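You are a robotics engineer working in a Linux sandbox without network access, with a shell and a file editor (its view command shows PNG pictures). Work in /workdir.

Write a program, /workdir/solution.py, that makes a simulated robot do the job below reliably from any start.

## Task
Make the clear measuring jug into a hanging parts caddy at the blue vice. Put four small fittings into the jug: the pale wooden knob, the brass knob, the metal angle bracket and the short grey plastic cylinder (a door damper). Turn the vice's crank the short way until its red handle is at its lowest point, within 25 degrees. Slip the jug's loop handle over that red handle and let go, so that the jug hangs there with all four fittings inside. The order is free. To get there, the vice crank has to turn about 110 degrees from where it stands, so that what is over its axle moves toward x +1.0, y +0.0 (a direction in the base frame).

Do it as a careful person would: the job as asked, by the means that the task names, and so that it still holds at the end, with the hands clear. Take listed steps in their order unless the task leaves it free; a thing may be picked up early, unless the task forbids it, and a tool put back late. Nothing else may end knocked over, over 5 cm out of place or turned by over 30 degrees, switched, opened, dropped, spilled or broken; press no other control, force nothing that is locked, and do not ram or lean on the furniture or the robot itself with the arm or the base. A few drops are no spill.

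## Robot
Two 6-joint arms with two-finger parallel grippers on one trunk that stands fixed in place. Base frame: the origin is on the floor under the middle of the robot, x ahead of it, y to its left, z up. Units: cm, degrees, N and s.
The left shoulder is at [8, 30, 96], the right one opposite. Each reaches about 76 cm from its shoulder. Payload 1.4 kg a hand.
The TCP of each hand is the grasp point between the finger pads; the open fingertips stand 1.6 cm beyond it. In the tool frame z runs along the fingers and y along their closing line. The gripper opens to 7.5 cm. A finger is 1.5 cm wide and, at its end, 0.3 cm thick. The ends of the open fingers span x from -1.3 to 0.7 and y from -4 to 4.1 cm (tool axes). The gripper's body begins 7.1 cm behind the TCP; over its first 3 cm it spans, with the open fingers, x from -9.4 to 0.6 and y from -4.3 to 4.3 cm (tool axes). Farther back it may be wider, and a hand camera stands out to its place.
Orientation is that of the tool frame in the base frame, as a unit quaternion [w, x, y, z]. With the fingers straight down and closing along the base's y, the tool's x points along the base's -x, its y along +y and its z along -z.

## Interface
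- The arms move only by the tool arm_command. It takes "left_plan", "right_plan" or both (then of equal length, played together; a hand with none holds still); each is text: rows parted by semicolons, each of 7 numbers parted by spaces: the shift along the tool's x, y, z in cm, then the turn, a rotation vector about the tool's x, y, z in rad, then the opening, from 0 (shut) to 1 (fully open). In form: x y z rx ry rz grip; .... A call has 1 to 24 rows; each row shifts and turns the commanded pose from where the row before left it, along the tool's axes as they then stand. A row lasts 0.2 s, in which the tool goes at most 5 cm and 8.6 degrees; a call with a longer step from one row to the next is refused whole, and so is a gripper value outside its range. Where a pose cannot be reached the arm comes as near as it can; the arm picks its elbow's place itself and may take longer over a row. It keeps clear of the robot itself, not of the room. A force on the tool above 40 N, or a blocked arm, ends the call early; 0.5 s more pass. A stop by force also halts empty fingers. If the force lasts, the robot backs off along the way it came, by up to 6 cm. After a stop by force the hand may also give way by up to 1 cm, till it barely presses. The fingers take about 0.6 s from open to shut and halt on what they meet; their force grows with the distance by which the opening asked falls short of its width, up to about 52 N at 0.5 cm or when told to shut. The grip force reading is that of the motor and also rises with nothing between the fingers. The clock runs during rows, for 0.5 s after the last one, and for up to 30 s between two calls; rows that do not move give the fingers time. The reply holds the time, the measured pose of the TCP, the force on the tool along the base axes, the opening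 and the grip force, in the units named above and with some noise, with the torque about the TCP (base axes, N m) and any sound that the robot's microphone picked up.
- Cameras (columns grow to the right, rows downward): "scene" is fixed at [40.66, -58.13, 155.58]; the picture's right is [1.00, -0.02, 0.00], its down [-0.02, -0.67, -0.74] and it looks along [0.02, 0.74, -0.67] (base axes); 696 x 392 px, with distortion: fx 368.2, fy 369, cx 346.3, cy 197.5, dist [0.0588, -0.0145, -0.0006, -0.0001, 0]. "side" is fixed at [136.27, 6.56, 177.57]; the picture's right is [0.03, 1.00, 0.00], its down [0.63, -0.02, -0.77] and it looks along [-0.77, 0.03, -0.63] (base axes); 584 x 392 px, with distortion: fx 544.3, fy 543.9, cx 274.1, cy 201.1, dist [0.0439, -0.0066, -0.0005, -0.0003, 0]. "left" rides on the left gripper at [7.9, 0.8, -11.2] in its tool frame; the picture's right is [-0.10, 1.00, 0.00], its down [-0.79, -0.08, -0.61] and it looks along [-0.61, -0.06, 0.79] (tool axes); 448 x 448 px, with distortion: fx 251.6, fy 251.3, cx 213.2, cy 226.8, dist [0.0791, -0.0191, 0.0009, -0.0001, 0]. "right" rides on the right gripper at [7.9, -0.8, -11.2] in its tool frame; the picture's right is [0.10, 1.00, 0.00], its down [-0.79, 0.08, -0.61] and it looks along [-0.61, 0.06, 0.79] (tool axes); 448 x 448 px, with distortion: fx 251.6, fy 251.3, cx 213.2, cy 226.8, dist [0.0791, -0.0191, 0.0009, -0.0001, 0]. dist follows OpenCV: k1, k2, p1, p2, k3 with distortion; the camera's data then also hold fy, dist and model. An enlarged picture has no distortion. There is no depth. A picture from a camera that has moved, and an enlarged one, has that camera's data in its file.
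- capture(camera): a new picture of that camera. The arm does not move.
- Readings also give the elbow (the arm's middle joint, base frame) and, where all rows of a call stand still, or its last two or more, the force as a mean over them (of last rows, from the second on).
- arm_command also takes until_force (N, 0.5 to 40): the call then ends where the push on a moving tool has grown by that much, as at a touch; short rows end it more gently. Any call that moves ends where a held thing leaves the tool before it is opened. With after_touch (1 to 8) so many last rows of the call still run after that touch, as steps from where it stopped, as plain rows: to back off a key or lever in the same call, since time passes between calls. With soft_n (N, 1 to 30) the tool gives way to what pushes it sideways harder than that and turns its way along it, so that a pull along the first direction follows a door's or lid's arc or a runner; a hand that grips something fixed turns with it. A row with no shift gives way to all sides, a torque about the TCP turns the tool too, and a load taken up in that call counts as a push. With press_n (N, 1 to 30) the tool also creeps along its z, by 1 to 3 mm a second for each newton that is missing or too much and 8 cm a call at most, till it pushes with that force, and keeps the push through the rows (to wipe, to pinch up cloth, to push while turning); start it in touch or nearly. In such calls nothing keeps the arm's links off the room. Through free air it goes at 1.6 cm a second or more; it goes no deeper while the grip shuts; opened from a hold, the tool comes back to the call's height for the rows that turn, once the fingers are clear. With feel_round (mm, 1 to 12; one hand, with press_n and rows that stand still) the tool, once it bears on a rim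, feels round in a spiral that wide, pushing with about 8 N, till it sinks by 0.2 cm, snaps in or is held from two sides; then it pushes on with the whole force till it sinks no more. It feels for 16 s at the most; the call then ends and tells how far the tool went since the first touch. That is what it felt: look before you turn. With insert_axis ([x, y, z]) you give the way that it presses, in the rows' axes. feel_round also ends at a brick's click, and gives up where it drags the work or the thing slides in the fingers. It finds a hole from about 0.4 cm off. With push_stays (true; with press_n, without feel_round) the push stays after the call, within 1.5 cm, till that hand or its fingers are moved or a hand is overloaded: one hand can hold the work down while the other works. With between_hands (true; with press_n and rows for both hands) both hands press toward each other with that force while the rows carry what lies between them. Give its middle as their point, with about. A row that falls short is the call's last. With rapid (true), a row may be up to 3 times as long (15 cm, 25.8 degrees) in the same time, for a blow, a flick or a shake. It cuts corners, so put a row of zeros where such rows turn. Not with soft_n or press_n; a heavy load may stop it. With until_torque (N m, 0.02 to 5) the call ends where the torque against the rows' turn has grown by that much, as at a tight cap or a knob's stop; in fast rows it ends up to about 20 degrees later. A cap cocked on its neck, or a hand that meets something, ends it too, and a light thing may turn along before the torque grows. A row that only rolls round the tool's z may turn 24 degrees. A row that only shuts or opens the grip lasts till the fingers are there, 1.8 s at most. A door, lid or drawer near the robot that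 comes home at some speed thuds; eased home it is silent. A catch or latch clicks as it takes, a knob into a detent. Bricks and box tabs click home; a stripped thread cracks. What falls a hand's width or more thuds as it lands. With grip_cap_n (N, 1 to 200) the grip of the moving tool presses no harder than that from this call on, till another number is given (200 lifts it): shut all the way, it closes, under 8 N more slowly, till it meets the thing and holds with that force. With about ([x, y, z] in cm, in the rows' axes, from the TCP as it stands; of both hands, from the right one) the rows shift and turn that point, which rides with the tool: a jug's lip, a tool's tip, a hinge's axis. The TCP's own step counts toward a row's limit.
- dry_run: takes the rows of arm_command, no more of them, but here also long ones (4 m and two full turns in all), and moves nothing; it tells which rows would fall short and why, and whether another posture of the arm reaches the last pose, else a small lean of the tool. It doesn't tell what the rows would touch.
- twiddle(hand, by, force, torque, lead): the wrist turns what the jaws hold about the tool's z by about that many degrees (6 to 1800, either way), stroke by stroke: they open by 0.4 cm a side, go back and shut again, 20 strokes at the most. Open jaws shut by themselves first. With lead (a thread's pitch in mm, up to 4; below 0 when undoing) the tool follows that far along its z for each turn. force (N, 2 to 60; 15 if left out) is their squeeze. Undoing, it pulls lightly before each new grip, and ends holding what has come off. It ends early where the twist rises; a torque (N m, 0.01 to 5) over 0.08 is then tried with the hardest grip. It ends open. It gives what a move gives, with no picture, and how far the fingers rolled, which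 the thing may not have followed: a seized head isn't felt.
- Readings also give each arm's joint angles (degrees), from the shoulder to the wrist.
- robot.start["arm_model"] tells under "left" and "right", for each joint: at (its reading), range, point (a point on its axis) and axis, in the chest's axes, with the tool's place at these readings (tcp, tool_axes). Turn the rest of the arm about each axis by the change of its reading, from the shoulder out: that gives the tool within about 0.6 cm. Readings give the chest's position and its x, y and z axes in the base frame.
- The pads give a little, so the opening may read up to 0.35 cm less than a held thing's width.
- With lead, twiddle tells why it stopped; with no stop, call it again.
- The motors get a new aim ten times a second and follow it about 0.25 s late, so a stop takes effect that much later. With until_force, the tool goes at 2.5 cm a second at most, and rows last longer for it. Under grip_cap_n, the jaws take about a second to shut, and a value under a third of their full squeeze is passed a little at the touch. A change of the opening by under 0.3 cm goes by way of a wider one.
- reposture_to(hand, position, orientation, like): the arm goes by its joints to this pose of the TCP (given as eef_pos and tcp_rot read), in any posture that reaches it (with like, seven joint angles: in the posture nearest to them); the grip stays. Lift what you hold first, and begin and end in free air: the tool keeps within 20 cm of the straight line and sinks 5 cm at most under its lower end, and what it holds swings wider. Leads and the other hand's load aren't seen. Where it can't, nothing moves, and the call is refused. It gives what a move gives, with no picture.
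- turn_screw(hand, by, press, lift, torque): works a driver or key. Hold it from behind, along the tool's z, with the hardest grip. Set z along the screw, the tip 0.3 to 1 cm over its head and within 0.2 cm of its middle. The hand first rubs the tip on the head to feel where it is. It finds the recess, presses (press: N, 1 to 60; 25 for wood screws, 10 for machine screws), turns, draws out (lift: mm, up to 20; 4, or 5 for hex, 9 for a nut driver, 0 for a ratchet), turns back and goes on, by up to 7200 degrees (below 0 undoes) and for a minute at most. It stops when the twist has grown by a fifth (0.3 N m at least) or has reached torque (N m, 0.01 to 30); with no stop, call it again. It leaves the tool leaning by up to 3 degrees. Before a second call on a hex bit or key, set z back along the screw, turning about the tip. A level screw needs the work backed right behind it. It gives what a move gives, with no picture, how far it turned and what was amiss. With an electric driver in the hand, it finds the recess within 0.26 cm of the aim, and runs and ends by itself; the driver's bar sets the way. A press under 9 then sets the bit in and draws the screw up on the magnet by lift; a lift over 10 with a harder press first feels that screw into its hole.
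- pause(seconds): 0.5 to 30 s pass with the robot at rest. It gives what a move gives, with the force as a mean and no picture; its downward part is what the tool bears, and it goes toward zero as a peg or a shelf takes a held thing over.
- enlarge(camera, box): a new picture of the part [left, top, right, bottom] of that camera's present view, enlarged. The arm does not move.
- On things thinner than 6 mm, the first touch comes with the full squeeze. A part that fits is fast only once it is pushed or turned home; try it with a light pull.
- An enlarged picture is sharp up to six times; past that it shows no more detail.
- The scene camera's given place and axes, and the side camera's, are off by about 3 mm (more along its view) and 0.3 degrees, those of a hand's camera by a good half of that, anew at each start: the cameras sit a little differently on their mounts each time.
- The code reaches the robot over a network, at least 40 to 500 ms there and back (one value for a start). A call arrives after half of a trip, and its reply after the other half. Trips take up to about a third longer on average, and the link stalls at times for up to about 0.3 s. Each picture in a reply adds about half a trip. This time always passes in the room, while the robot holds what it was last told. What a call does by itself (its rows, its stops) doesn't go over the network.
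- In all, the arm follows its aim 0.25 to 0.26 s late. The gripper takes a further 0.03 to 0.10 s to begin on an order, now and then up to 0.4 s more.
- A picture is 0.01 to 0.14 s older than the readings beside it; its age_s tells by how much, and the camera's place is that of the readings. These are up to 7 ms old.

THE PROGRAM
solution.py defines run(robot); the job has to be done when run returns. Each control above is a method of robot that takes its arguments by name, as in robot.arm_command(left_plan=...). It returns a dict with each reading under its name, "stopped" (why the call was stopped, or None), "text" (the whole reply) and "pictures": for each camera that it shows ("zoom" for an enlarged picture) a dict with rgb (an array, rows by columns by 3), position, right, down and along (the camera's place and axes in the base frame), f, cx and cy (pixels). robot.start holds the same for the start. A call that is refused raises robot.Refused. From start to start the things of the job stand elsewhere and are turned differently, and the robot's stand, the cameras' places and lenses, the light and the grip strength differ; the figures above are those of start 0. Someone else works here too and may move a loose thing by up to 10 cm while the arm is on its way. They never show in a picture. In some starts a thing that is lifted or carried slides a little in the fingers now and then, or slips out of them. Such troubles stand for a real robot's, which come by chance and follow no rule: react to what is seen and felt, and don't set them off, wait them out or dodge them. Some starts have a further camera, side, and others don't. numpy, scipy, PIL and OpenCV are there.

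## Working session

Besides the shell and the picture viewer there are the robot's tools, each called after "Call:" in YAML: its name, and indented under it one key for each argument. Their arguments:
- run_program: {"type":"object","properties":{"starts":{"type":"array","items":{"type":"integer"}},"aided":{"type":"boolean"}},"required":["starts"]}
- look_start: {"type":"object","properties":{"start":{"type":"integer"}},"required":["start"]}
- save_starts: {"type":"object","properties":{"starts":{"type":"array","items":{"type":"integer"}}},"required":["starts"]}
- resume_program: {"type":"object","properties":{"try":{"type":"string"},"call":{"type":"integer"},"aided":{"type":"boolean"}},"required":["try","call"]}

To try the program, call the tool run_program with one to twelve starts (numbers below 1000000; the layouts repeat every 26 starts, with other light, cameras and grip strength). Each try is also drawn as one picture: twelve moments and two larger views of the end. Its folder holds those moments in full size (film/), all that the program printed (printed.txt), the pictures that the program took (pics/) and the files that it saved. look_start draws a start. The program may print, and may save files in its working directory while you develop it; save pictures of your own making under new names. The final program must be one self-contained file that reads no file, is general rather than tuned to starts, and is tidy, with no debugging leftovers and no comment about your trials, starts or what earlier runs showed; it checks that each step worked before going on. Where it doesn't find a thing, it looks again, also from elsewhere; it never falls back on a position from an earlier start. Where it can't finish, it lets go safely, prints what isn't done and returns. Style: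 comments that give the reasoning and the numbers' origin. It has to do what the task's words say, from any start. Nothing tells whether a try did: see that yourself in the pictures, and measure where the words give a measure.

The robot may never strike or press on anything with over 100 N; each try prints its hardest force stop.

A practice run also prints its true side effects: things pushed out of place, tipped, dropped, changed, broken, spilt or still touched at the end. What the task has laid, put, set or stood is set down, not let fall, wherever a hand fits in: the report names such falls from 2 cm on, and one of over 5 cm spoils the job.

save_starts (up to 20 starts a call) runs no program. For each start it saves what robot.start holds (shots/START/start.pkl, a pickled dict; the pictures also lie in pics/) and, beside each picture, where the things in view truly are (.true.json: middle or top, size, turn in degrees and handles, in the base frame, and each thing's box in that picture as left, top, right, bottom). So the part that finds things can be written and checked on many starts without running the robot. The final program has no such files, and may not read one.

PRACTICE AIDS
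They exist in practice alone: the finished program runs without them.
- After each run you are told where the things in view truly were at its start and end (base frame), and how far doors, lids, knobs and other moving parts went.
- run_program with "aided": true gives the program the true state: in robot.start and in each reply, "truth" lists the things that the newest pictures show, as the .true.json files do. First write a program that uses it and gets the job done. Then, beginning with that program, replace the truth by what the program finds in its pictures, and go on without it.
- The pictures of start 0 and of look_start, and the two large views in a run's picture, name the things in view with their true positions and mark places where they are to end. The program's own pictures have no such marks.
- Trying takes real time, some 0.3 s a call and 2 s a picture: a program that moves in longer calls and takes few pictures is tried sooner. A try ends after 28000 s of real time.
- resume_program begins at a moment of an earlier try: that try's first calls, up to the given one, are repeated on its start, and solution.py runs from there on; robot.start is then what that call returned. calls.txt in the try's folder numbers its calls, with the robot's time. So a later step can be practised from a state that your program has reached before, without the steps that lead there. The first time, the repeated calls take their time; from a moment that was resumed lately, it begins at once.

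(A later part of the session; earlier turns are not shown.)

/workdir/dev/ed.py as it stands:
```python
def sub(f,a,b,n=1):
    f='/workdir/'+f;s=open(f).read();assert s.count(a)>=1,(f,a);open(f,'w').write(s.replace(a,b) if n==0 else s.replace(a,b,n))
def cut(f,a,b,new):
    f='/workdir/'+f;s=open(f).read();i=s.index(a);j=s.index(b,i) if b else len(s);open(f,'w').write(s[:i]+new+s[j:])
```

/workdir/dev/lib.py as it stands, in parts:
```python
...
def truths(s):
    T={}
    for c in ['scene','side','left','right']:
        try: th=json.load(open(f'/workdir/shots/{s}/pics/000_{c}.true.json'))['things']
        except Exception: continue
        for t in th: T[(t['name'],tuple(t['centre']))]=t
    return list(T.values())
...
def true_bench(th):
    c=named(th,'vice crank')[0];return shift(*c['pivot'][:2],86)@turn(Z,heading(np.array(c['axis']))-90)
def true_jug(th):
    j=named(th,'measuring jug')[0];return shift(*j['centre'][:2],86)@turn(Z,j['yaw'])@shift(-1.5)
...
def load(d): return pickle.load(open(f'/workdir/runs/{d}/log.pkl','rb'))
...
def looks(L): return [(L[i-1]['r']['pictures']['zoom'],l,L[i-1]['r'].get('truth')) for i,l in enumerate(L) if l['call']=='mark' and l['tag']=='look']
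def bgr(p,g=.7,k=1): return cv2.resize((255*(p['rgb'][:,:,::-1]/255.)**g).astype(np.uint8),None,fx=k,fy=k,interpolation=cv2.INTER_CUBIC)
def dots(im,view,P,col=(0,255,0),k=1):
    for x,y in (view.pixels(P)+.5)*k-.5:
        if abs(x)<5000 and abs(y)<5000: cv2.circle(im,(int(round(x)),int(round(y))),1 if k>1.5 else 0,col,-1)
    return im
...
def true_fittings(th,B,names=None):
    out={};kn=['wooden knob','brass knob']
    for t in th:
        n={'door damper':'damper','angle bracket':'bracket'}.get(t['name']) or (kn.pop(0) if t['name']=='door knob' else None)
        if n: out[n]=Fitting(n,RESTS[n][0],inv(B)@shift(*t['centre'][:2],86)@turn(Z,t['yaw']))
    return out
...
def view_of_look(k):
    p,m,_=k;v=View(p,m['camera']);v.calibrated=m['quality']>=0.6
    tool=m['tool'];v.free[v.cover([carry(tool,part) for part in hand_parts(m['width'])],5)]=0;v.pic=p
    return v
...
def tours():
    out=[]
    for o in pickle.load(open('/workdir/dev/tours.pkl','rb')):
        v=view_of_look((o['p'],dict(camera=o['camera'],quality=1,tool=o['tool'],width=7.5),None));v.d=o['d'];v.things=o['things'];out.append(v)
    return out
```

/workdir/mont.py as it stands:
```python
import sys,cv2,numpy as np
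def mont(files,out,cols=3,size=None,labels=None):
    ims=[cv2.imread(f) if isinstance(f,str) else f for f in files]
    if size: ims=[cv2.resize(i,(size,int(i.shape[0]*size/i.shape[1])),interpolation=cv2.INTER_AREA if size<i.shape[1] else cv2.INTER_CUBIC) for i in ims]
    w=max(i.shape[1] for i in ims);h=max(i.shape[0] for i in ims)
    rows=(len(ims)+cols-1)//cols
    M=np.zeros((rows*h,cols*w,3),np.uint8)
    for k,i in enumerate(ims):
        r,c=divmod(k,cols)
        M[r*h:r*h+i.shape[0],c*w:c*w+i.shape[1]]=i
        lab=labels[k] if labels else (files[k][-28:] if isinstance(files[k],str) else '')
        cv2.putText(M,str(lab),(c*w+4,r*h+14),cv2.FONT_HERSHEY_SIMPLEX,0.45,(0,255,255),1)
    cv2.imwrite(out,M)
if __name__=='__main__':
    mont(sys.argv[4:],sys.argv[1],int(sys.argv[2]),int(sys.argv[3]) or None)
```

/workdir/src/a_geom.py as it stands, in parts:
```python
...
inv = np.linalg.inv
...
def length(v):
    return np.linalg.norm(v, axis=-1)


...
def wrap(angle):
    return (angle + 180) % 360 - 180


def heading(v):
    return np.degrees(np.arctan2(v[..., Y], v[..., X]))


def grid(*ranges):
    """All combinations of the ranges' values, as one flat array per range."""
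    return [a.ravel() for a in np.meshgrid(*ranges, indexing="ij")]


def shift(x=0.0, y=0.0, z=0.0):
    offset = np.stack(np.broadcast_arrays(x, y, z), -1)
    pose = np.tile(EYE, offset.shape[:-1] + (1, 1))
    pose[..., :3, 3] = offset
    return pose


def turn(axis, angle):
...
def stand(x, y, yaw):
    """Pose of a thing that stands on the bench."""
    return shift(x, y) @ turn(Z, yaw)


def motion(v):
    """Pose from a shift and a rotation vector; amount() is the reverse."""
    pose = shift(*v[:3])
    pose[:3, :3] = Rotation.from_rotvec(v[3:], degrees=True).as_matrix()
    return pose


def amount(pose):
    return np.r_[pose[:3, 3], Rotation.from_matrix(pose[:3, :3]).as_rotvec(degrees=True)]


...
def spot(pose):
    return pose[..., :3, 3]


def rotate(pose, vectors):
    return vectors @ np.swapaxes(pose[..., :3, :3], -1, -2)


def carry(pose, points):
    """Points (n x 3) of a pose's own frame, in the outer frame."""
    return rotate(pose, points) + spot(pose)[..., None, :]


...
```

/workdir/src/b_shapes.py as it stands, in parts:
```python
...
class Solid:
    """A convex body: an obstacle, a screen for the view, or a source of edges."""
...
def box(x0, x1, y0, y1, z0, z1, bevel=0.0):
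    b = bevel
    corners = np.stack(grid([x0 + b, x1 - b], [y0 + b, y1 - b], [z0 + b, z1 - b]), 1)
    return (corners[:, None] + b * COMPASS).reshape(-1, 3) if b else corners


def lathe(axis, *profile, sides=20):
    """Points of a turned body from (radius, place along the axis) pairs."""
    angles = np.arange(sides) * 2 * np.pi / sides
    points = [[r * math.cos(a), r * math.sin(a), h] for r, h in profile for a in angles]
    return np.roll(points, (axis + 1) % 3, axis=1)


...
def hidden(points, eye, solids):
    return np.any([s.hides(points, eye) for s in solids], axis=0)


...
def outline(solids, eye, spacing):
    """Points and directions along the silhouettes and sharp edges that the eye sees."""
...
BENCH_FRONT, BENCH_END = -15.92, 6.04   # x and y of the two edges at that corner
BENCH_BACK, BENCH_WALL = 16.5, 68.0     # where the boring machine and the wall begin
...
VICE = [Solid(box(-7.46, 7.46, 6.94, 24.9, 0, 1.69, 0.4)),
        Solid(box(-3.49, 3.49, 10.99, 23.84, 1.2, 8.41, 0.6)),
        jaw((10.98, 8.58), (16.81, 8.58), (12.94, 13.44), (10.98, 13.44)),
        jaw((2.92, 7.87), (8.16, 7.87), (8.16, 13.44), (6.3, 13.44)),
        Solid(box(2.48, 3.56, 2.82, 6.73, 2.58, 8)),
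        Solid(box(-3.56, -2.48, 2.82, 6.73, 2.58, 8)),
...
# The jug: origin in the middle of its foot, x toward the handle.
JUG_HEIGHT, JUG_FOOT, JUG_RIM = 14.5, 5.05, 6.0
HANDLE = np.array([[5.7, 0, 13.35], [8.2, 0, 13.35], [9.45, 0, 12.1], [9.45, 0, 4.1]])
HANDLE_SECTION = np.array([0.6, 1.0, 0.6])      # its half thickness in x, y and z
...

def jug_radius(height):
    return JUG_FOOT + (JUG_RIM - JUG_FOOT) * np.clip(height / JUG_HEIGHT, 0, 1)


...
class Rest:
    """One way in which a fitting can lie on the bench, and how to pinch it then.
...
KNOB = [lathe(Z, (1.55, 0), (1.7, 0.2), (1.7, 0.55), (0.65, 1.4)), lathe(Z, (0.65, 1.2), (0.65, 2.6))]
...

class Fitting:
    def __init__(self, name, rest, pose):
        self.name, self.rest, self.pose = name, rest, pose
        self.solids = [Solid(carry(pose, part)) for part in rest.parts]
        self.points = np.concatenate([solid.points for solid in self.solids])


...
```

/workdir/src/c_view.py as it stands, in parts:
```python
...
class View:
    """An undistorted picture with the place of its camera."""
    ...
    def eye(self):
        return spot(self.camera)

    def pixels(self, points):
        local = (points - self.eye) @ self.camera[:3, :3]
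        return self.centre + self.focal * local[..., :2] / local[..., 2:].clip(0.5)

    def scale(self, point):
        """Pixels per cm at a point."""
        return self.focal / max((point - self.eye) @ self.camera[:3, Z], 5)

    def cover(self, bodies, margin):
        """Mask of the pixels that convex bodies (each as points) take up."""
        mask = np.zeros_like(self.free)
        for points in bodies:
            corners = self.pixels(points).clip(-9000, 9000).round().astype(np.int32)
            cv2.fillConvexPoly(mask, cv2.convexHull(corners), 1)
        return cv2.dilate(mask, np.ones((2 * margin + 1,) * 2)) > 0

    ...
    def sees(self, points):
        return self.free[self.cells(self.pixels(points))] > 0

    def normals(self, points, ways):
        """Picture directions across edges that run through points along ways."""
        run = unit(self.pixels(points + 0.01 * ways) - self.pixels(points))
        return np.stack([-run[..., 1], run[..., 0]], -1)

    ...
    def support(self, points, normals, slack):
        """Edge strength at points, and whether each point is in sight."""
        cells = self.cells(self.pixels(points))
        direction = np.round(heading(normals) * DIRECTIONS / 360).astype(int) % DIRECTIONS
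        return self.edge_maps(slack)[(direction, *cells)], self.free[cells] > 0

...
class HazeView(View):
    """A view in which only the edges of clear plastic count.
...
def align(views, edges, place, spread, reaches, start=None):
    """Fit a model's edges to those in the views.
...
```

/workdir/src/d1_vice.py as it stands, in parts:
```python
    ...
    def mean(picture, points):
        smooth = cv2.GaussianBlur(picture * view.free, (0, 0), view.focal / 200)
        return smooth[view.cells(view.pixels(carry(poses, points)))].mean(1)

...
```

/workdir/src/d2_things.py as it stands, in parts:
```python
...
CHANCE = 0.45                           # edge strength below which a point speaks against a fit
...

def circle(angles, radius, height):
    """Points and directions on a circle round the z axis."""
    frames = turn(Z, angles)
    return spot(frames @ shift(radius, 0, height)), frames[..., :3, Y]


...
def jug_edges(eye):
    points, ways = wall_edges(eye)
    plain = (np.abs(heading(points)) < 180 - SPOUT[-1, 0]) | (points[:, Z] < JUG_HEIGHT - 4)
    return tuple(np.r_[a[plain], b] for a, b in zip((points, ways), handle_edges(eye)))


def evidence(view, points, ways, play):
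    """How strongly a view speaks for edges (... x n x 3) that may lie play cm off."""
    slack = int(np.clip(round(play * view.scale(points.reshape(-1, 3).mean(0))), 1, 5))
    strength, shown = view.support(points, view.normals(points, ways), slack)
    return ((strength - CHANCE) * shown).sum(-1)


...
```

View /workdir/v/a.png

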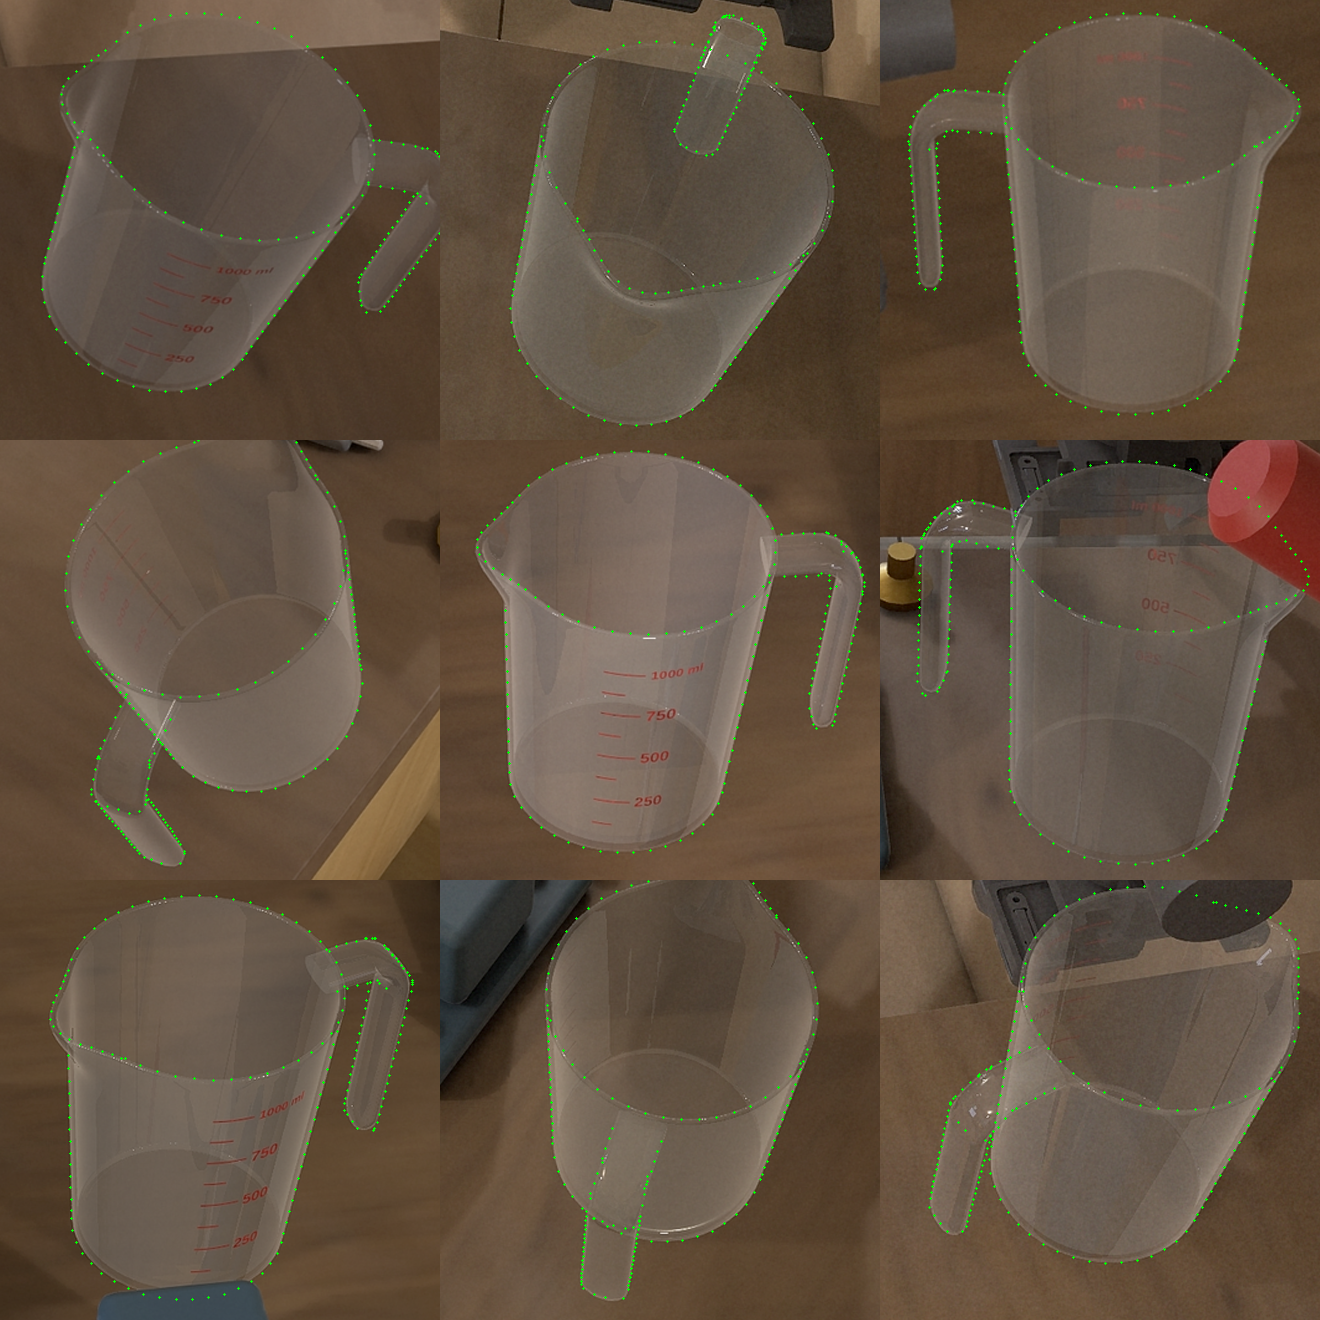

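```bash
cd /workdir; python3 - <<'E'
exec(open('/workdir/dev/ed.py').read())
sub('src/b_shapes.py','14.5, 5.05, 6.0','14.5, 5.05, 5.95')
cut('src/b_shapes.py','HANDLE = np','\n\ndef jug_radius','''HANDLE = np.array([[5.7, 0, 13.35], [8.45, 0, 13.3], [9.58, 0, 12.0], [9.3, 0, 3.6]])   # its axis
HANDLE_DEPTH, HANDLE_WIDTH = 1.14, 2.2
SPOUT = np.array([[a, 1.22 * math.exp(-(a / 17.4) ** 2)] for a in range(-32, 33, 4)])   # angle, bulge
''')
cut('src/d2_things.py','BLOB = ','\n\ndef circle','''BALL = np.concatenate([lathe(Z, (math.cos(a), math.sin(a)), sides=12) for a in np.linspace(-1.3, 1.3, 7)])
SECTION = HANDLE_DEPTH / 2 * BALL + np.sign(BALL.round(3)) * [0, (HANDLE_WIDTH - HANDLE_DEPTH) / 2, 0]
HANDLE_PARTS = [Solid(np.r_[a + SECTION, b + SECTION]) for a, b in zip(HANDLE, HANDLE[1:])]
''')
cut('src/b_shapes.py','KNOB = ','\n\nclass Fitting','''KNOB = [lathe(Z, (1.45, 0), (1.7, 0.3), (1.7, 0.65), (0.7, 1.4)), lathe(Z, (0.68, 1.2), (0.68, 2.6))]
DAMPER = [box(-3.1, 1.4, -0.8, 0.8, 0, 1.4, 0.25), lathe(X, (0.35, 1.2), (0.35, 3.1), sides=12) + [0, 0, 0.7]]
BRACKET = [box(-2, 2, -1.5, 1.5, 0, 0.2), box(-2, -1.8, -1.5, 1.5, 0, 4)]
# The first rest is the usual one; a fitting that has slipped may lie in the others.
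KNOB_RESTS = [Rest(KNOB, [(0, 0, 1.4, range(0, 180, 15), 1.3, 12)], symmetry=1),
              Rest(KNOB, [(-0.5, 0, 0.8, [90], 3.4, 10), (0.8, 0, 0.3, [90], 1.3, 10)], turn(Y, 117))]
RESTS = {"wooden knob": KNOB_RESTS,
         "brass knob": KNOB_RESTS,
         "damper": [Rest(DAMPER, [(x, 0, 0.3, [90], 1.6, 16) for x in (-1.6, -0.8, 0.2)])],
         "bracket": [Rest(BRACKET, [(-1.8, 0, 1.6, [90], 3.0, 8), (-1.9, 0, 2.4, [0], 0.2, 12)]),
                     Rest(BRACKET, [(0.3, 1.9, 1.2, [90], 0.2, 12), (-1.9, -0.3, 1.2, [0], 0.2, 12)],
                          turn(X, 90)),
                     Rest(BRACKET, [(0, 0, 1.2, [90], 3.0, 8)], turn(Y, 135), symmetry=180)]}
''')
open('/workdir/src/d2_things.py','a').write('''

# ---------------------------------------------------------------- finding the fittings

def busy_spots(views, jug):
    """Places on the bench where the views show more than its plain top, busiest first."""
    xs, ys = np.arange(BENCH_FRONT, BENCH_BACK, 0.5), np.arange(BENCH_END, BENCH_WALL, 0.5)
    points = np.stack(grid(xs, ys, [0.7]), 1)
    top = box(BENCH_FRONT + 0.5, BENCH_BACK, BENCH_END + 0.5, BENCH_WALL, 0, 0)
    screens = [s.points for s in VICE]
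    if jug is not None:
        screens.append(carry(jug, lathe(Z, (JUG_FOOT, 0), (JUG_RIM, JUG_HEIGHT))))
    total, count = np.zeros((2, len(points)))
    for view in views:
        plain = ~view.cover(screens, 3) & (view.free > 0) & view.cover([top], 0)
        steps = [length(cv2.Sobel(view.tones, -1, *order, scale=0.25)) for order in ((1, 0), (0, 1))]
        busy = cv2.blur((np.hypot(*steps) - 0.05).clip(0, 0.15) * plain, (5, 5))
        cells = view.cells(view.pixels(points))
        total, count = total + busy[cells], count + plain[cells]
    busy = cv2.GaussianBlur((total / count.clip(1)).reshape(len(xs), -1), (0, 0), 2.5).ravel()
    spots = []
    while len(spots) < 10 and busy.max() > 0.003:
        spots.append(points[busy.argmax()])
        busy[length(points - spots[-1]) < 3.5] = 0
    return spots


def fit_fitting(views, rest, middle, radius, yaws):
    """Evidence, quality and pose of the best fit of a resting shape near a point."""
    steps = np.arange(-radius, radius + 0.1, 0.3)
    offsets, fits = np.stack(grid(steps, steps, [0]), 1), []
    for pose in stand(middle[X], middle[Y], yaws):
        merit = 0
        for view in views:
            points, ways = outline(rest.solids, spot(inv(pose) @ view.camera), 0.35)
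            points, ways = carry(pose, points), rotate(pose, ways)
            strength, shown = view.support(points + offsets[:, None], view.normals(points, ways),
                                           view.slack(middle, 0.15))
            merit = merit + ((strength - CHANCE) * shown) @ ~hidden(points, view.eye, VICE[:4])
        fits.append((merit.max(), shift(*offsets[merit.argmax()]) @ pose))
    merit, coarse = max(fits, key=lambda fit: fit[0])

    def edges(eye):
        points, ways = outline(rest.solids, eye, 0.2)
        free = ~hidden(carry(coarse, points), carry(coarse, eye[None])[0], VICE[:4])
        return points[free], ways[free]

    x, _, quality = align(views, edges, lambda x: coarse @ stand(*x), np.diag([0.4, 0.4, 8]) ** 2, (5, 4, 3))
    return merit, quality, coarse @ stand(*x)
''')
sub('src/c_view.py','''    def cover(self''','''    def slack(self, point, play):
        """Whole pixels that make up play cm at a point."""
        return int(np.clip(round(play * self.scale(point)), 1, 5))

    def cover(self''')
sub('src/d2_things.py','''    slack = int(np.clip(round(play * view.scale(points.reshape(-1, 3).mean(0))), 1, 5))
''','''    slack = view.slack(points.reshape(-1, 3).mean(0), play)
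''')
E
cat > /tmp/a.py <<'E'
exec(open('/workdir/dev/lib.py').read())
S=[]
for s in (0,6):
    K=looks(load(f'009_start{s}'));th=truths(s);S.append((s,[view_of_look(k) for k in K[2:4]],th))
T=tours()
for d in ('006_start10','006_start16','006_start4','006_start7'):
    V=[v for v in T if v.d==d];th=V[0].things;F=true_fittings(th,true_bench(th))
    V.sort(key=lambda v:-sum(v.sees(f.points).mean()*(~hidden(f.points,v.eye,VICE)).mean() for f in F.values()))
    S.append((d,V[:1],th));S.append((d,V[1:3],th))
for s,views,th in S:
    B=true_bench(th);F=true_fittings(th,B);J=inv(B)@true_jug(th);t=time.time()
    spots=busy_spots(views,J);print(s,len(views),{n:spot(f.pose)[:2].round(1).tolist() for n,f in F.items()})
    for p in spots:
        row=''
        for n in ('brass knob','damper','bracket'):
            for r in RESTS[n]:
                m,q,P=fit_fitting(views,r,p,2.4,np.arange(0,r.symmetry,12))
                hit=[g for g in F.values() if g.rest is r and length(spot(g.pose)-spot(P))<.7]
                row+=' | %s %5.1f %.2f'%('*' if hit else ' ',m,q)
                if hit and n!='brass knob': row+=' %4.0f'%wrap(heading(P[:3,0])-heading(hit[0].pose[:3,0]))
        print('  ',p[:2],row)
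    print(time.time()-t)
E
python3 /tmp/a.py
```

```text
0 2 {'wooden knob': [-12.5, 8.0], 'bracket': [-10.9, 16.4], 'damper': [-12.1, 21.8], 'brass knob': [-13.3, 25.8]}
   [-12.42  23.54]  | *  48.1 0.96 |    25.1 0.65 | *  30.2 0.92    0 |    15.2 0.56 |     8.9 0.52 |    37.7 0.57
   [-14.92  26.04]  | *  45.3 0.95 |    25.7 0.67 |     1.0 0.47 |     5.0 0.50 |     4.9 0.48 |    25.0 0.59
   [-10.42  17.04]  |     1.5 0.48 |     6.7 0.50 |     5.9 0.48 | *  43.9 0.96   -1 |    18.6 0.62 |    20.3 0.62
   [-15.92  22.54]  |    -5.6 0.47 |    15.2 0.67 |     2.5 0.36 |     1.5 0.47 |     6.2 0.42 |    31.4 0.60
   [-12.42   9.04]  | *  14.7 0.80 |     6.1 0.61 |     3.2 0.54 |     2.9 0.46 |     5.4 0.52 |    17.0 0.49
   [ 7.08 67.04]  |    -0.2 0.35 |    16.6 0.65 |     9.3 0.65 |     7.7 0.65 |    12.1 0.64 |     8.8 0.66
   [-9.92 21.04]  |    -5.7 0.46 |    15.5 0.65 | *  24.7 0.92    0 |    11.6 0.48 |    16.9 0.46 |    40.2 0.56
   [ 2.58 26.54]  |   -14.1 0.41 |     9.5 0.54 |    16.6 0.50 |     4.7 0.55 |     7.3 0.45 |     2.2 0.33
   [-11.42  27.04]  | *  47.4 0.96 |    26.2 0.65 |     2.6 0.45 |     2.9 0.57 |    -3.0 0.40 |    11.7 0.36
   [ 4.08 65.04]  |    -0.3 0.00 |    17.3 0.65 |     8.3 0.63 |     2.4 0.38 |     6.0 0.57 |    10.1 0.75
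8.163426637649536
6 2 {'wooden knob': [-9.5, 8.1], 'bracket': [-12.0, 18.6], 'damper': [-10.9, 24.1], 'brass knob': [-12.5, 28.6]}
   [-12.42  28.04]  | *  25.4 0.95 |    15.4 0.63 |     2.2 0.50 |    28.9 0.64 |    35.7 0.52 |    14.7 0.60
   [-11.92  24.04]  |     2.7 0.46 |    11.8 0.49 | *  37.4 0.98   -0 |    24.3 0.51 |    33.4 0.58 |    15.0 0.48
   [-12.42  18.54]  |    11.5 0.57 |    12.1 0.55 |     5.1 0.45 | *  87.5 0.91    0 |    40.8 0.55 |    16.9 0.45
   [-8.92 22.04]  |    -3.5 0.54 |    12.1 0.54 |    27.6 0.95 |    12.3 0.57 |    35.3 0.60 |    25.1 0.50
   [-9.42  8.04]  | *  53.8 0.92 |    36.8 0.42 |    14.2 0.49 |    19.8 0.40 |    21.2 0.51 |    17.8 0.43
   [-9.92 16.04]  |    10.3 0.53 |    20.0 0.46 |     4.0 0.50 | *  84.2 0.90    1 |    36.2 0.60 |     9.8 0.49
   [-8.92 26.04]  |     0.4 0.35 |     2.2 0.43 | *  37.2 0.98   -0 |    17.5 0.47 |    20.1 0.52 |     9.3 0.58
   [-11.92  31.54]  | *  -1.6 0.88 |    -2.9 0.34 |    -0.8 0.50 |    16.8 0.48 |    23.5 0.57 |   -11.0 0.46
   [ 3.08 26.54]  |    -8.4 0.71 |     1.3 0.52 |     9.8 0.71 |    16.5 0.57 |    13.3 0.63 |     5.7 0.69
   [-13.42  15.04]  |     6.4 0.58 |    10.5 0.54 |     1.4 0.49 |    21.8 0.50 |    14.8 0.51 |    13.7 0.42
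6.898725509643555
006_start10 1 {'wooden knob': [-14.2, 14.1], 'bracket': [-10.7, 20.0], 'damper': [-12.1, 24.7], 'brass knob': [-2.8, 28.1]}
   [-2.42 27.54]  | *  20.4 0.89 |     7.4 0.56 |     5.0 0.43 |    22.8 0.54 |    22.2 0.47 |    -1.1 0.61
   [-13.42  24.54]  |    -3.4 0.45 |     6.8 0.43 | *  21.4 0.99   -0 |     4.2 0.42 |    19.4 0.56 |     9.5 0.58
   [-13.42  14.54]  | *  24.6 0.83 |    14.1 0.52 |    -2.3 0.40 |     3.1 0.48 |    11.3 0.52 |     6.1 0.51
   [-10.92  21.04]  |    -1.2 0.46 |     4.9 0.49 |     7.6 0.47 | *  39.2 0.90   -1 |    27.1 0.53 |    14.9 0.57
   [ 1.08 28.54]  |    -3.3 0.47 |    -3.4 0.46 |     2.3 0.67 |    15.0 0.46 |    16.0 0.49 |    -5.3 0.50
   [-9.92 24.54]  |    -4.0 0.44 |     5.4 0.44 | *  18.8 0.99   -0 |    11.4 0.54 |    19.5 0.50 |    11.2 0.59
   [-5.92 27.04]  | *  13.5 0.91 |     8.1 0.65 |     3.2 0.66 |    15.4 0.51 |    21.3 0.47 |    11.0 0.59
   [-12.92  18.04]  |    -0.3 0.37 |     4.9 0.45 |     0.1 0.56 | *  37.9 0.89   -1 |     4.9 0.61 |    19.9 0.49
   [ 5.08 36.04]  |   -15.0 0.21 |    -6.4 0.33 |    10.3 0.69 |     8.7 0.53 |    27.2 0.55 |     6.8 0.64
   [ 8.58 37.04]  |   -10.9 0.25 |    -4.0 0.22 |    10.6 0.70 |    13.9 0.49 |    30.0 0.62 |     9.3 0.45
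3.7498981952667236
006_start10 2 {'wooden knob': [-14.2, 14.1], 'bracket': [-10.7, 20.0], 'damper': [-12.1, 24.7], 'brass knob': [-2.8, 28.1]}
   [-2.92 27.54]  | *  49.6 0.87 |    18.4 0.55 |     5.0 0.46 |    28.7 0.56 |    16.3 0.51 |    -0.7 0.47
   [-10.42  19.04]  |    -1.0 0.44 |     4.7 0.47 |     8.0 0.47 | *  94.2 0.89   -1 |    38.8 0.50 |    36.6 0.44
   [-15.92  15.04]  | *  48.2 0.87 |    26.6 0.52 |     0.3 0.30 |    12.0 0.48 |    11.1 0.36 |   -11.2 0.29
   [-13.42  24.54]  |    -2.6 0.26 |    13.5 0.41 | *  51.3 0.95   -0 |    20.8 0.30 |    53.0 0.39 |    12.9 0.29
   [-9.92 24.54]  |   -14.2 0.26 |     7.3 0.40 | *  41.4 0.95   -0 |     7.1 0.29 |    38.8 0.40 |    33.5 0.38
   [ 4.08 36.54]  |    -6.5 0.00 |    -2.2 0.00 |    12.2 0.63 |    17.9 0.75 |    15.3 0.61 |     6.8 0.64
   [ 9.58 39.54]  |   -14.3 0.00 |    -7.8 0.24 |    12.9 0.60 |    15.9 0.68 |    23.5 0.69 |     6.8 0.56
   [13.08 41.54]  |   -17.1 0.19 |    -4.9 0.32 |    12.1 0.54 |    14.5 0.69 |    29.4 0.73 |    11.1 0.47
   [-12.42  14.54]  | *  46.0 0.86 |    31.0 0.52 |    -2.7 0.30 |     5.1 0.35 |    20.6 0.41 |    33.1 0.32
   [ 0.58 27.04]  |   -14.9 0.33 |    -7.0 0.45 |    10.9 0.53 |    11.1 0.48 |     6.6 0.50 |    -7.0 0.52
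6.61967921257019
006_start16 1 {'wooden knob': [-11.2, 10.1], 'bracket': [-11.8, 16.6], 'damper': [-12.1, 21.0], 'brass knob': [-12.5, 25.8]}
   [-11.42  19.54]  |     1.9 0.47 |     9.6 0.56 | *  23.0 0.98   -0 |     5.2 0.47 |    18.9 0.54 |    36.9 0.67
   [-12.42  25.54]  | *  21.0 0.85 |    15.4 0.59 |    -0.5 0.51 |    -4.6 0.57 |    -0.4 0.45 |     4.6 0.52
   [-10.92  10.54]  | *  26.4 0.92 |    20.2 0.68 |     2.5 0.47 |    20.3 0.50 |    23.6 0.46 |    23.9 0.53
   [-11.42  16.04]  |     0.9 0.50 |     9.2 0.46 |     5.7 0.47 | *  31.5 0.84   -3 |    10.2 0.48 |    32.2 0.58
   [-14.92  20.54]  |    -5.8 0.42 |     3.5 0.58 | *  16.5 0.98   -0 |     8.2 0.46 |    16.2 0.56 |    22.3 0.55
   [-8.92 22.04]  |    -1.7 0.62 |     6.6 0.53 |    16.9 0.85 |     4.6 0.50 |    11.0 0.45 |    28.6 0.60
   [-15.92  25.04]  |    -6.7 0.28 |     1.3 0.53 |    -2.7 0.49 |     1.2 0.50 |    -1.6 0.43 |    -4.7 0.40
   [-14.92  16.04]  |     2.1 0.59 |     3.8 0.41 |     0.8 0.36 |     3.2 0.49 |     3.8 0.55 |     3.4 0.49
   [-9.42 27.54]  |    -5.5 0.41 |    -2.2 0.35 |    -0.8 0.52 |    -2.8 0.57 |    -1.5 0.48 |    -6.9 0.40
   [-8.92 13.54]  |    -5.2 0.33 |     1.5 0.52 |     5.3 0.54 |     2.9 0.69 |     6.7 0.54 |    18.8 0.47
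3.3491013050079346
006_start16 2 {'wooden knob': [-11.2, 10.1], 'bracket': [-11.8, 16.6], 'damper': [-12.1, 21.0], 'brass knob': [-12.5, 25.8]}
   [-12.42  20.04]  |     0.0 0.43 |     8.1 0.49 | *  40.4 0.92    0 |    -9.0 0.42 |     5.9 0.52 |    53.8 0.44
   [-12.42  25.54]  | *  40.6 0.91 |    19.5 0.59 |    -1.3 0.32 |     2.0 0.56 |   -24.6 0.36 |   -19.1 0.23
   [-11.42  16.54]  |     2.1 0.41 |    11.1 0.48 |     1.4 0.43 | *  60.8 0.87    0 |    22.8 0.52 |    44.1 0.34
   [-10.42  10.54]  | *  48.3 0.93 |    38.6 0.65 |    -0.3 0.42 |    19.4 0.33 |    27.4 0.39 |    49.2 0.40
   [-15.92  20.54]  |   -10.9 0.40 |     9.3 0.48 |    -2.3 0.37 |   -10.7 0.43 |     4.3 0.36 |     6.5 0.43
   [-8.92 20.54]  |    -0.2 0.38 |    12.9 0.50 |    28.3 0.83 |    -3.1 0.52 |    12.2 0.66 |    32.5 0.40
   [ 6.08 41.04]  |   -18.2 0.19 |    -9.2 0.25 |     2.4 0.41 |     7.0 0.62 |    14.2 0.48 |     5.7 0.56
   [-15.92  24.54]  |    -7.9 0.40 |     1.4 0.43 |    -8.3 0.30 |   -11.7 0.47 |   -21.2 0.37 |   -21.9 0.39
   [-9.92 28.04]  | *  30.0 0.91 |     4.0 0.50 |    -8.2 0.43 |    -2.0 0.57 |   -40.5 0.31 |   -13.7 0.35
   [-12.92   8.04]  | *  53.0 0.92 |    43.9 0.65 |     2.7 0.25 |    46.3 0.49 |    62.5 0.38 |    28.7 0.33
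6.885721921920776
006_start4 1 {'wooden knob': [-9.2, 11.9], 'bracket': [-12.0, 27.7], 'damper': [-12.6, 19.6], 'brass knob': [-2.5, 30.5]}
   [-2.42 30.04]  | *  24.9 0.95 |    15.2 0.58 |     3.8 0.59 |     7.0 0.60 |     3.6 0.60 |    -0.2 0.47
   [-13.42  18.04]  |    -2.3 0.40 |     2.0 0.45 | *  17.5 0.93   -0 |     3.9 0.38 |     7.3 0.40 |    -0.6 0.30
   [-11.92  28.54]  |     4.8 0.53 |     4.4 0.49 |     0.5 0.51 | *  32.2 0.86    0 |    16.3 0.52 |     0.2 0.40
   [-9.92 11.54]  | *  25.4 0.95 |    22.9 0.71 |     6.7 0.48 |     7.6 0.57 |    -3.5 0.40 |    24.3 0.48
   [-11.42  21.54]  |    -8.0 0.26 |     6.1 0.22 | *  20.0 0.93   -0 |     5.6 0.45 |    10.4 0.39 |    15.7 0.40
   [-11.92  25.04]  |     4.1 0.50 |     5.6 0.38 |    -1.2 0.27 | *  28.3 0.86    0 |    -1.6 0.30 |     5.1 0.40
   [ 0.08 32.54]  | *  18.4 0.91 |     6.0 0.51 |     3.2 0.58 |     4.1 0.69 |     0.1 0.55 |     0.4 0.58
   [16.08 60.54]  |     0.0 0.00 |     2.2 0.29 |     4.6 0.43 |    17.0 0.73 |    22.8 0.76 |     6.8 0.47
   [-4.92 27.54]  | *  23.1 0.92 |    15.2 0.55 |     2.9 0.36 |     8.0 0.62 |     1.9 0.46 |     4.5 0.56
   [16.08 64.54]  |   -10.5 0.23 |     3.0 0.27 |     7.3 0.50 |    18.3 0.57 |    22.7 0.64 |    11.6 0.74
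3.69718074798584
006_start4 2 {'wooden knob': [-9.2, 11.9], 'bracket': [-12.0, 27.7], 'damper': [-12.6, 19.6], 'brass knob': [-2.5, 30.5]}
   [-2.92 30.04]  | *  46.4 0.94 |    18.8 0.50 |    -2.3 0.34 |    -7.0 0.47 |   -21.3 0.26 |   -12.0 0.30
   [-9.92 12.54]  | *  57.2 0.81 |    42.0 0.56 |    13.8 0.47 |    26.8 0.49 |    -0.3 0.35 |    58.0 0.39
   [-13.42  18.04]  |    -4.3 0.37 |     7.3 0.29 | *  48.5 0.98   -0 |    11.1 0.38 |    29.5 0.41 |    25.6 0.33
   [-11.42  28.04]  |     1.6 0.31 |     7.0 0.37 |     5.6 0.57 | *  43.0 0.85    2 |     6.0 0.34 |    17.4 0.40
   [-11.92  21.54]  |     0.7 0.38 |    10.4 0.34 | *  49.3 0.98   -0 |    14.7 0.42 |    13.7 0.37 |    55.9 0.36
   [ 0.58 31.04]  |   -21.6 0.27 |   -11.2 0.31 |    -4.0 0.33 |    -6.4 0.46 |   -39.0 0.32 |   -26.3 0.34
   [-9.42  9.04]  | *  49.3 0.81 |    44.4 0.57 |    16.5 0.51 |    27.7 0.48 |    16.7 0.34 |    29.1 0.40
   [-13.92  25.54]  |     2.4 0.31 |     6.5 0.32 |     5.6 0.61 | *  40.8 0.85    2 |     8.8 0.34 |    24.6 0.44
   [-5.42 27.54]  | *  41.8 0.94 |    19.8 0.51 |    -2.0 0.30 |     0.1 0.39 |    -1.5 0.30 |   -13.2 0.33
   [-9.92 18.54]  |    -6.4 0.36 |     4.1 0.35 |    28.2 0.76 |     0.0 0.41 |     3.0 0.35 |    49.7 0.36
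8.546127319335938
006_start7 1 {'wooden knob': [-11.1, 8.2], 'bracket': [-12.4, 13.9], 'damper': [-10.7, 18.9], 'brass knob': [-10.4, 25.0]}
   [-10.42  24.54]  | *  27.3 0.90 |    21.9 0.71 |     5.4 0.50 |    17.0 0.38 |    13.6 0.34 |    14.2 0.35
   [-10.92   9.04]  | *  17.9 0.87 |    13.7 0.68 |     3.7 0.56 |    12.3 0.69 |     8.8 0.45 |    17.8 0.48
   [-11.42  18.54]  |    -0.4 0.41 |     5.8 0.60 | *  22.3 0.91    0 |    22.1 0.64 |    19.2 0.49 |    11.1 0.59
   [-10.92  15.04]  |     1.7 0.47 |    10.0 0.59 |     5.4 0.55 | *  38.9 0.83   -1 |    28.1 0.64 |    15.7 0.65
   [-12.92  12.04]  |    -3.2 0.50 |     3.4 0.54 |     1.6 0.58 | *  50.4 0.80   -1 |    31.7 0.66 |     6.2 0.55
   [-8.92 21.04]  |    -4.9 0.32 |     5.7 0.60 |    16.4 0.91 |     4.6 0.41 |    18.7 0.41 |    14.1 0.43
   [-8.92  6.04]  | *  18.8 0.87 |    15.3 0.66 |     4.3 0.78 |     5.6 0.49 |     2.1 0.42 |    21.7 0.49
   [-8.92 12.04]  |    -2.5 0.40 |     6.1 0.54 |     6.7 0.95 |    24.6 0.65 |    25.7 0.61 |    15.7 0.53
   [ 3.58 26.54]  |    -7.7 0.49 |    -0.8 0.54 |     9.8 0.97 |     1.4 0.53 |     2.3 0.37 |    -6.1 0.46
   [-14.42  15.54]  |    -2.7 0.43 |     1.4 0.53 |     1.5 0.62 | *  38.6 0.73    3 |    28.2 0.63 |    10.9 0.52
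5.035906076431274
006_start7 2 {'wooden knob': [-11.1, 8.2], 'bracket': [-12.4, 13.9], 'damper': [-10.7, 18.9], 'brass knob': [-10.4, 25.0]}
   [-10.92  16.04]  |    -6.0 0.42 |     3.1 0.41 | *  38.4 0.96   -0 | *  76.4 0.83   -0 |    25.5 0.44 |    29.2 0.46
   [-10.42  24.54]  | *  37.6 0.92 |    15.5 0.53 |    -1.7 0.42 |   -11.3 0.48 |   -11.0 0.42 |    -2.8 0.42
   [-10.92   9.04]  | *  28.1 0.77 |    15.4 0.56 |    -4.6 0.35 |    -1.9 0.50 |   -14.7 0.45 |    16.6 0.44
   [-10.92  19.54]  |   -12.9 0.37 |     2.0 0.43 | *  45.2 0.95   -0 |     6.2 0.42 |    25.4 0.43 |    27.1 0.51
   [-12.92  13.04]  |     8.3 0.47 |     4.5 0.34 |    14.9 0.53 | *  78.1 0.83   -0 |    36.5 0.49 |     5.6 0.31
   [ 3.58 26.54]  |   -14.3 0.59 |    -5.4 0.62 |     5.3 0.97 |    -1.0 0.35 |     2.1 0.29 |    -9.5 0.56
   [-14.42   9.54]  |    -9.7 0.38 |     6.1 0.45 |    -0.4 0.40 |    -8.5 0.39 |     9.1 0.49 |     0.7 0.36
   [-14.42  18.54]  |   -12.4 0.36 |     2.4 0.33 |     9.0 0.62 |     6.4 0.37 |    16.0 0.36 |    10.4 0.39
   [-8.92  6.04]  | *  28.3 0.77 |    16.5 0.55 |     4.5 0.78 |    -7.9 0.51 |   -10.7 0.52 |     8.3 0.46
   [-15.92  15.04]  |   -17.3 0.28 |    -1.2 0.37 |     5.3 0.41 |    -5.4 0.37 |    -4.5 0.36 |    -2.6 0.33
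9.546717166900635
```

```bash
cd /workdir; cat > /tmp/a.py <<'E'
exec(open('/workdir/dev/lib.py').read())
L=load('009_start0');i=[k for k,l in enumerate(L) if l['call']=='mark' and l['tag']=='held_jug'][0];m=L[i];T=m['true'];print(amount(inv(m['guess'])@T))
K=looks(L[:i]);V=[view_of_look(k) for k in K[-3:]]
for k,c in zip((i-2,i-1),m['cams'][2:]):
    p=L[k]['r']['pictures']['zoom'];v=View(p,c);v.pic=p;V.append(v)
V+=[view_of_look(k) for k in looks(L)[len(K):]][:4]
ims=[]
for k,v in enumerate(V):
    im=bgr(v.pic,.8)
    if k<5:
        x,info,q=align([HazeView(v)],jug_edges,lambda x:T@motion(x),np.diag([.5,.5,.5,2,2,2])**2,(8,6,4,3));print(v.eye,x,q)
        x,info,q=align([v],jug_edges,lambda x:T@motion(x),np.diag([.5,.5,.5,2,2,2])**2,(8,6,4,3));print('   unsigned',x,q)
        dots(im,v,carry(T,jug_edges(spot(inv(T)@v.camera))[0][::2]))
    ims.append(im[:,max(0,(im.shape[1]-448)//2):][:,:448])
mont(ims,'v/a.png',3)
E
python3 /tmp/a.py
```

```text
[ 0.04  0.43 -0.39  0.22 -0.97 -0.21]
[-27.47 -16.43  23.74] [-0.06 -0.24 -0.17  0.99 -0.67  0.86] 0.5091883540153503
   unsigned [ 0.16  0.11 -0.28  0.25 -0.38  1.65] 0.3332890570163727
[-26.29 -33.85   5.13] [-0.18 -0.61  0.31 -0.11  0.47 -0.27] 0.5980700254440308
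   unsigned [-0.19 -0.43  0.25 -0.76  1.05 -0.83] 0.6537062525749207
[-18.28 -14.87 -12.74] [-0.05  0.01  0.26  1.44 -1.16 -0.81] 0.2979627847671509
   unsigned [-0.02 -0.06  0.07 -0.    0.36 -0.92] 0.1833357810974121
[-15.48 -51.18  69.87] [-0.14 -0.07 -0.08  0.27  0.33  0.64] 0.5646118521690369
   unsigned [-0.13 -0.08 -0.06  0.3   0.15  0.45] 0.49780938029289246
[80.06 13.61 91.86] [-0.19 -0.03  0.07  0.83  1.01 -0.99] 0.30537936091423035
   unsigned [ 0.22 -0.19 -0.08  0.56  0.5  -0.43] 0.5587427020072937
```

View /workdir/v/a.png

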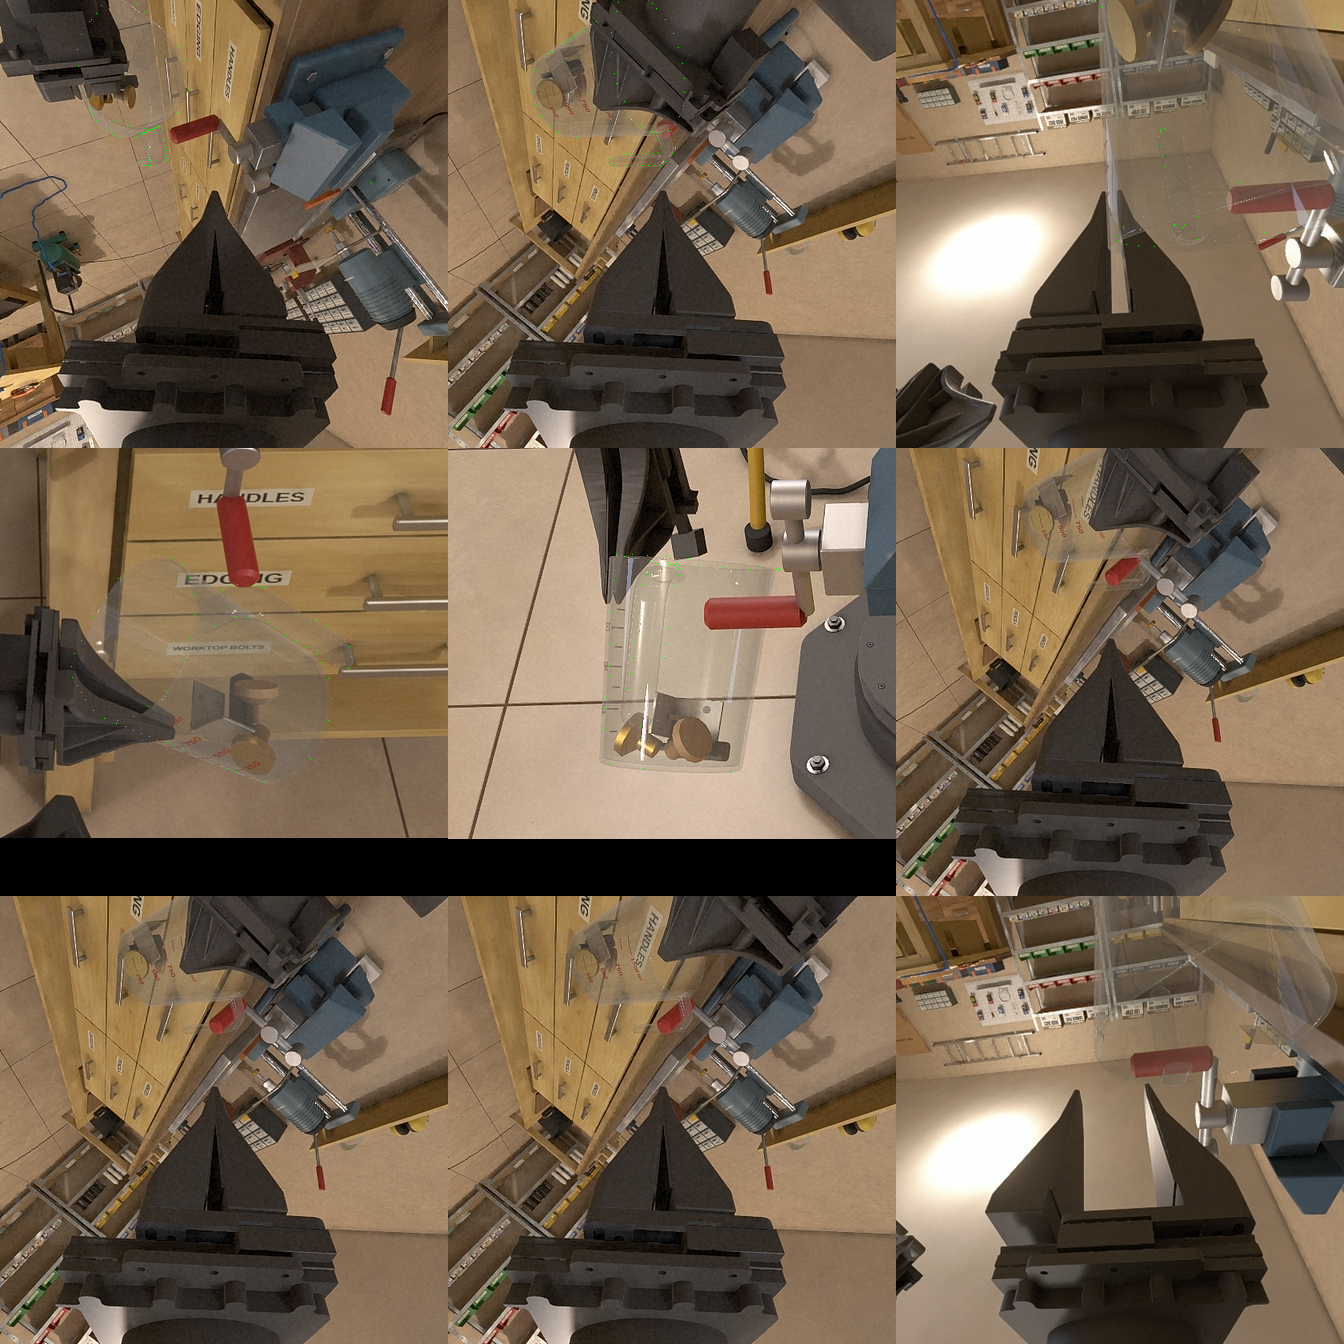

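```bash
cd /workdir; cat > /tmp/a.py <<'E'
exec(open('/workdir/dev/lib.py').read())
L=load('009_start0');t=0;rows=0;out='';T=dict(rows=0,idle=0,n=0)
for l in L:
    if l['call']=='mark':
        if l['tag']!='look': out+=f"\n[{l['tag']} t={t:.0f}] "
        continue
    r=l['r'];n=0
    if 't' not in r: out+='Z ';continue
    if l['call']=='arm_command': n=len(list(l['kw'].values())[0].split(';'))
    extra=r['t']-t-n*.2-.5;out+=f"{n}"+(f"(+{extra:.1f})" if extra>1 else '')+' ';T['rows']+=n*.2;T['idle']+=extra;T['n']+=1;t=r['t']
    if r.get('sound') or 'ound' in r['text'] : out+='<'+str([x for x in r['text'].split('\n') if 'ound' in x])+'>'
print(out,T);print(L[40]['r'].keys() if 'r' in L[40] else L[41]['r'].keys())
E
python3 /tmp/a.py
```

```text
0 Z Z 
[bench t=0] 4(+2.5) 6 5 12 1 Z 3(+2.1) 8 7 6 24 7 3 10 9 1 Z 14(+1.4) 9 1 Z 20(+1.3) 1 Z 
[locate_jug t=52] 
[locate_fittings t=52] 17(+2.9) 1 Z 
[relocate t=60] 8 3 7 3 8 
[fetched t=70] 1 Z 13(+1.1) 7 1 Z 
[locate_jug t=79] 11 7 3 11 
[dropped t=89] 1 Z 15(+9.6) 7 1 Z 
[relocate t=106] 6(+1.2) 3 6 3 7 
[fetched t=116] 1 Z 10(+1.5) 15 7 1 Z 
[locate_jug t=128] 10 7 3 11 
[dropped t=138] 1 Z 10(+1.2) 7 1 Z 
[relocate t=146] 8 3 3 7 3 8 
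[fetched t=157] 1 Z 9(+1.1) 6 8 1 Z 
[locate_jug t=167] 10 6 3 9 
[dropped t=176] 1 Z 7(+1.4) 7 6 1 Z 
[relocate t=186] 6(+1.2) 7 1 Z 21 1 Z 
[locate_jug t=198] 
[locate_fittings t=198] 10(+1.2) 9 1 Z 
[relocate t=206] 7 5 3 3 7 
[fetched t=215] 1 Z 12(+1.3) 11 1 Z 
[locate_jug t=224] 10 3 7 3 10 
[dropped t=235] 1 Z 11(+1.6) 8 1 Z 
[locate_jug t=244] 4 3 3 7 3 3 3 3 
[pinched t=257] 1 Z 8 1 Z 12(+4.3) 12 15 23 14 3 
[watch t=286] 12 1 Z 
[watch t=291] 7(+1.0) 5 1 Z 
[own t=297] 1(+1.5) Z Z Z 
[held_jug t=299] 6(+1.6) 3 3 3 3 8 3 3 8 3 3 8 3 3 1 Z 12(+1.2) 11 1 Z 3(+1.5) 3 11 0(+2.3) 
[hung t=342] 1 Z 1(+1.3) Z 6(+1.4) 15 14 11 12  {'rows': 191.79999999999984, 'idle': 92.09999999999997, 'n': 156}
dict_keys(['stopped', 'text', 't', 'left_eef_pos', 'left_tcp_rot', 'left_contact_force', 'left_moment', 'left_opening', 'left_grasp_force', 'left_joint angles', 'left_elbow', 'right_eef_pos', 'right_tcp_rot', 'right_contact_force', 'right_moment', 'right_opening', 'right_grasp_force', 'right_joint angles', 'right_elbow', "left joints allow a turn about the tool's z of", 'chest position', 'chest axes', 'truth', 'pictures'])
```

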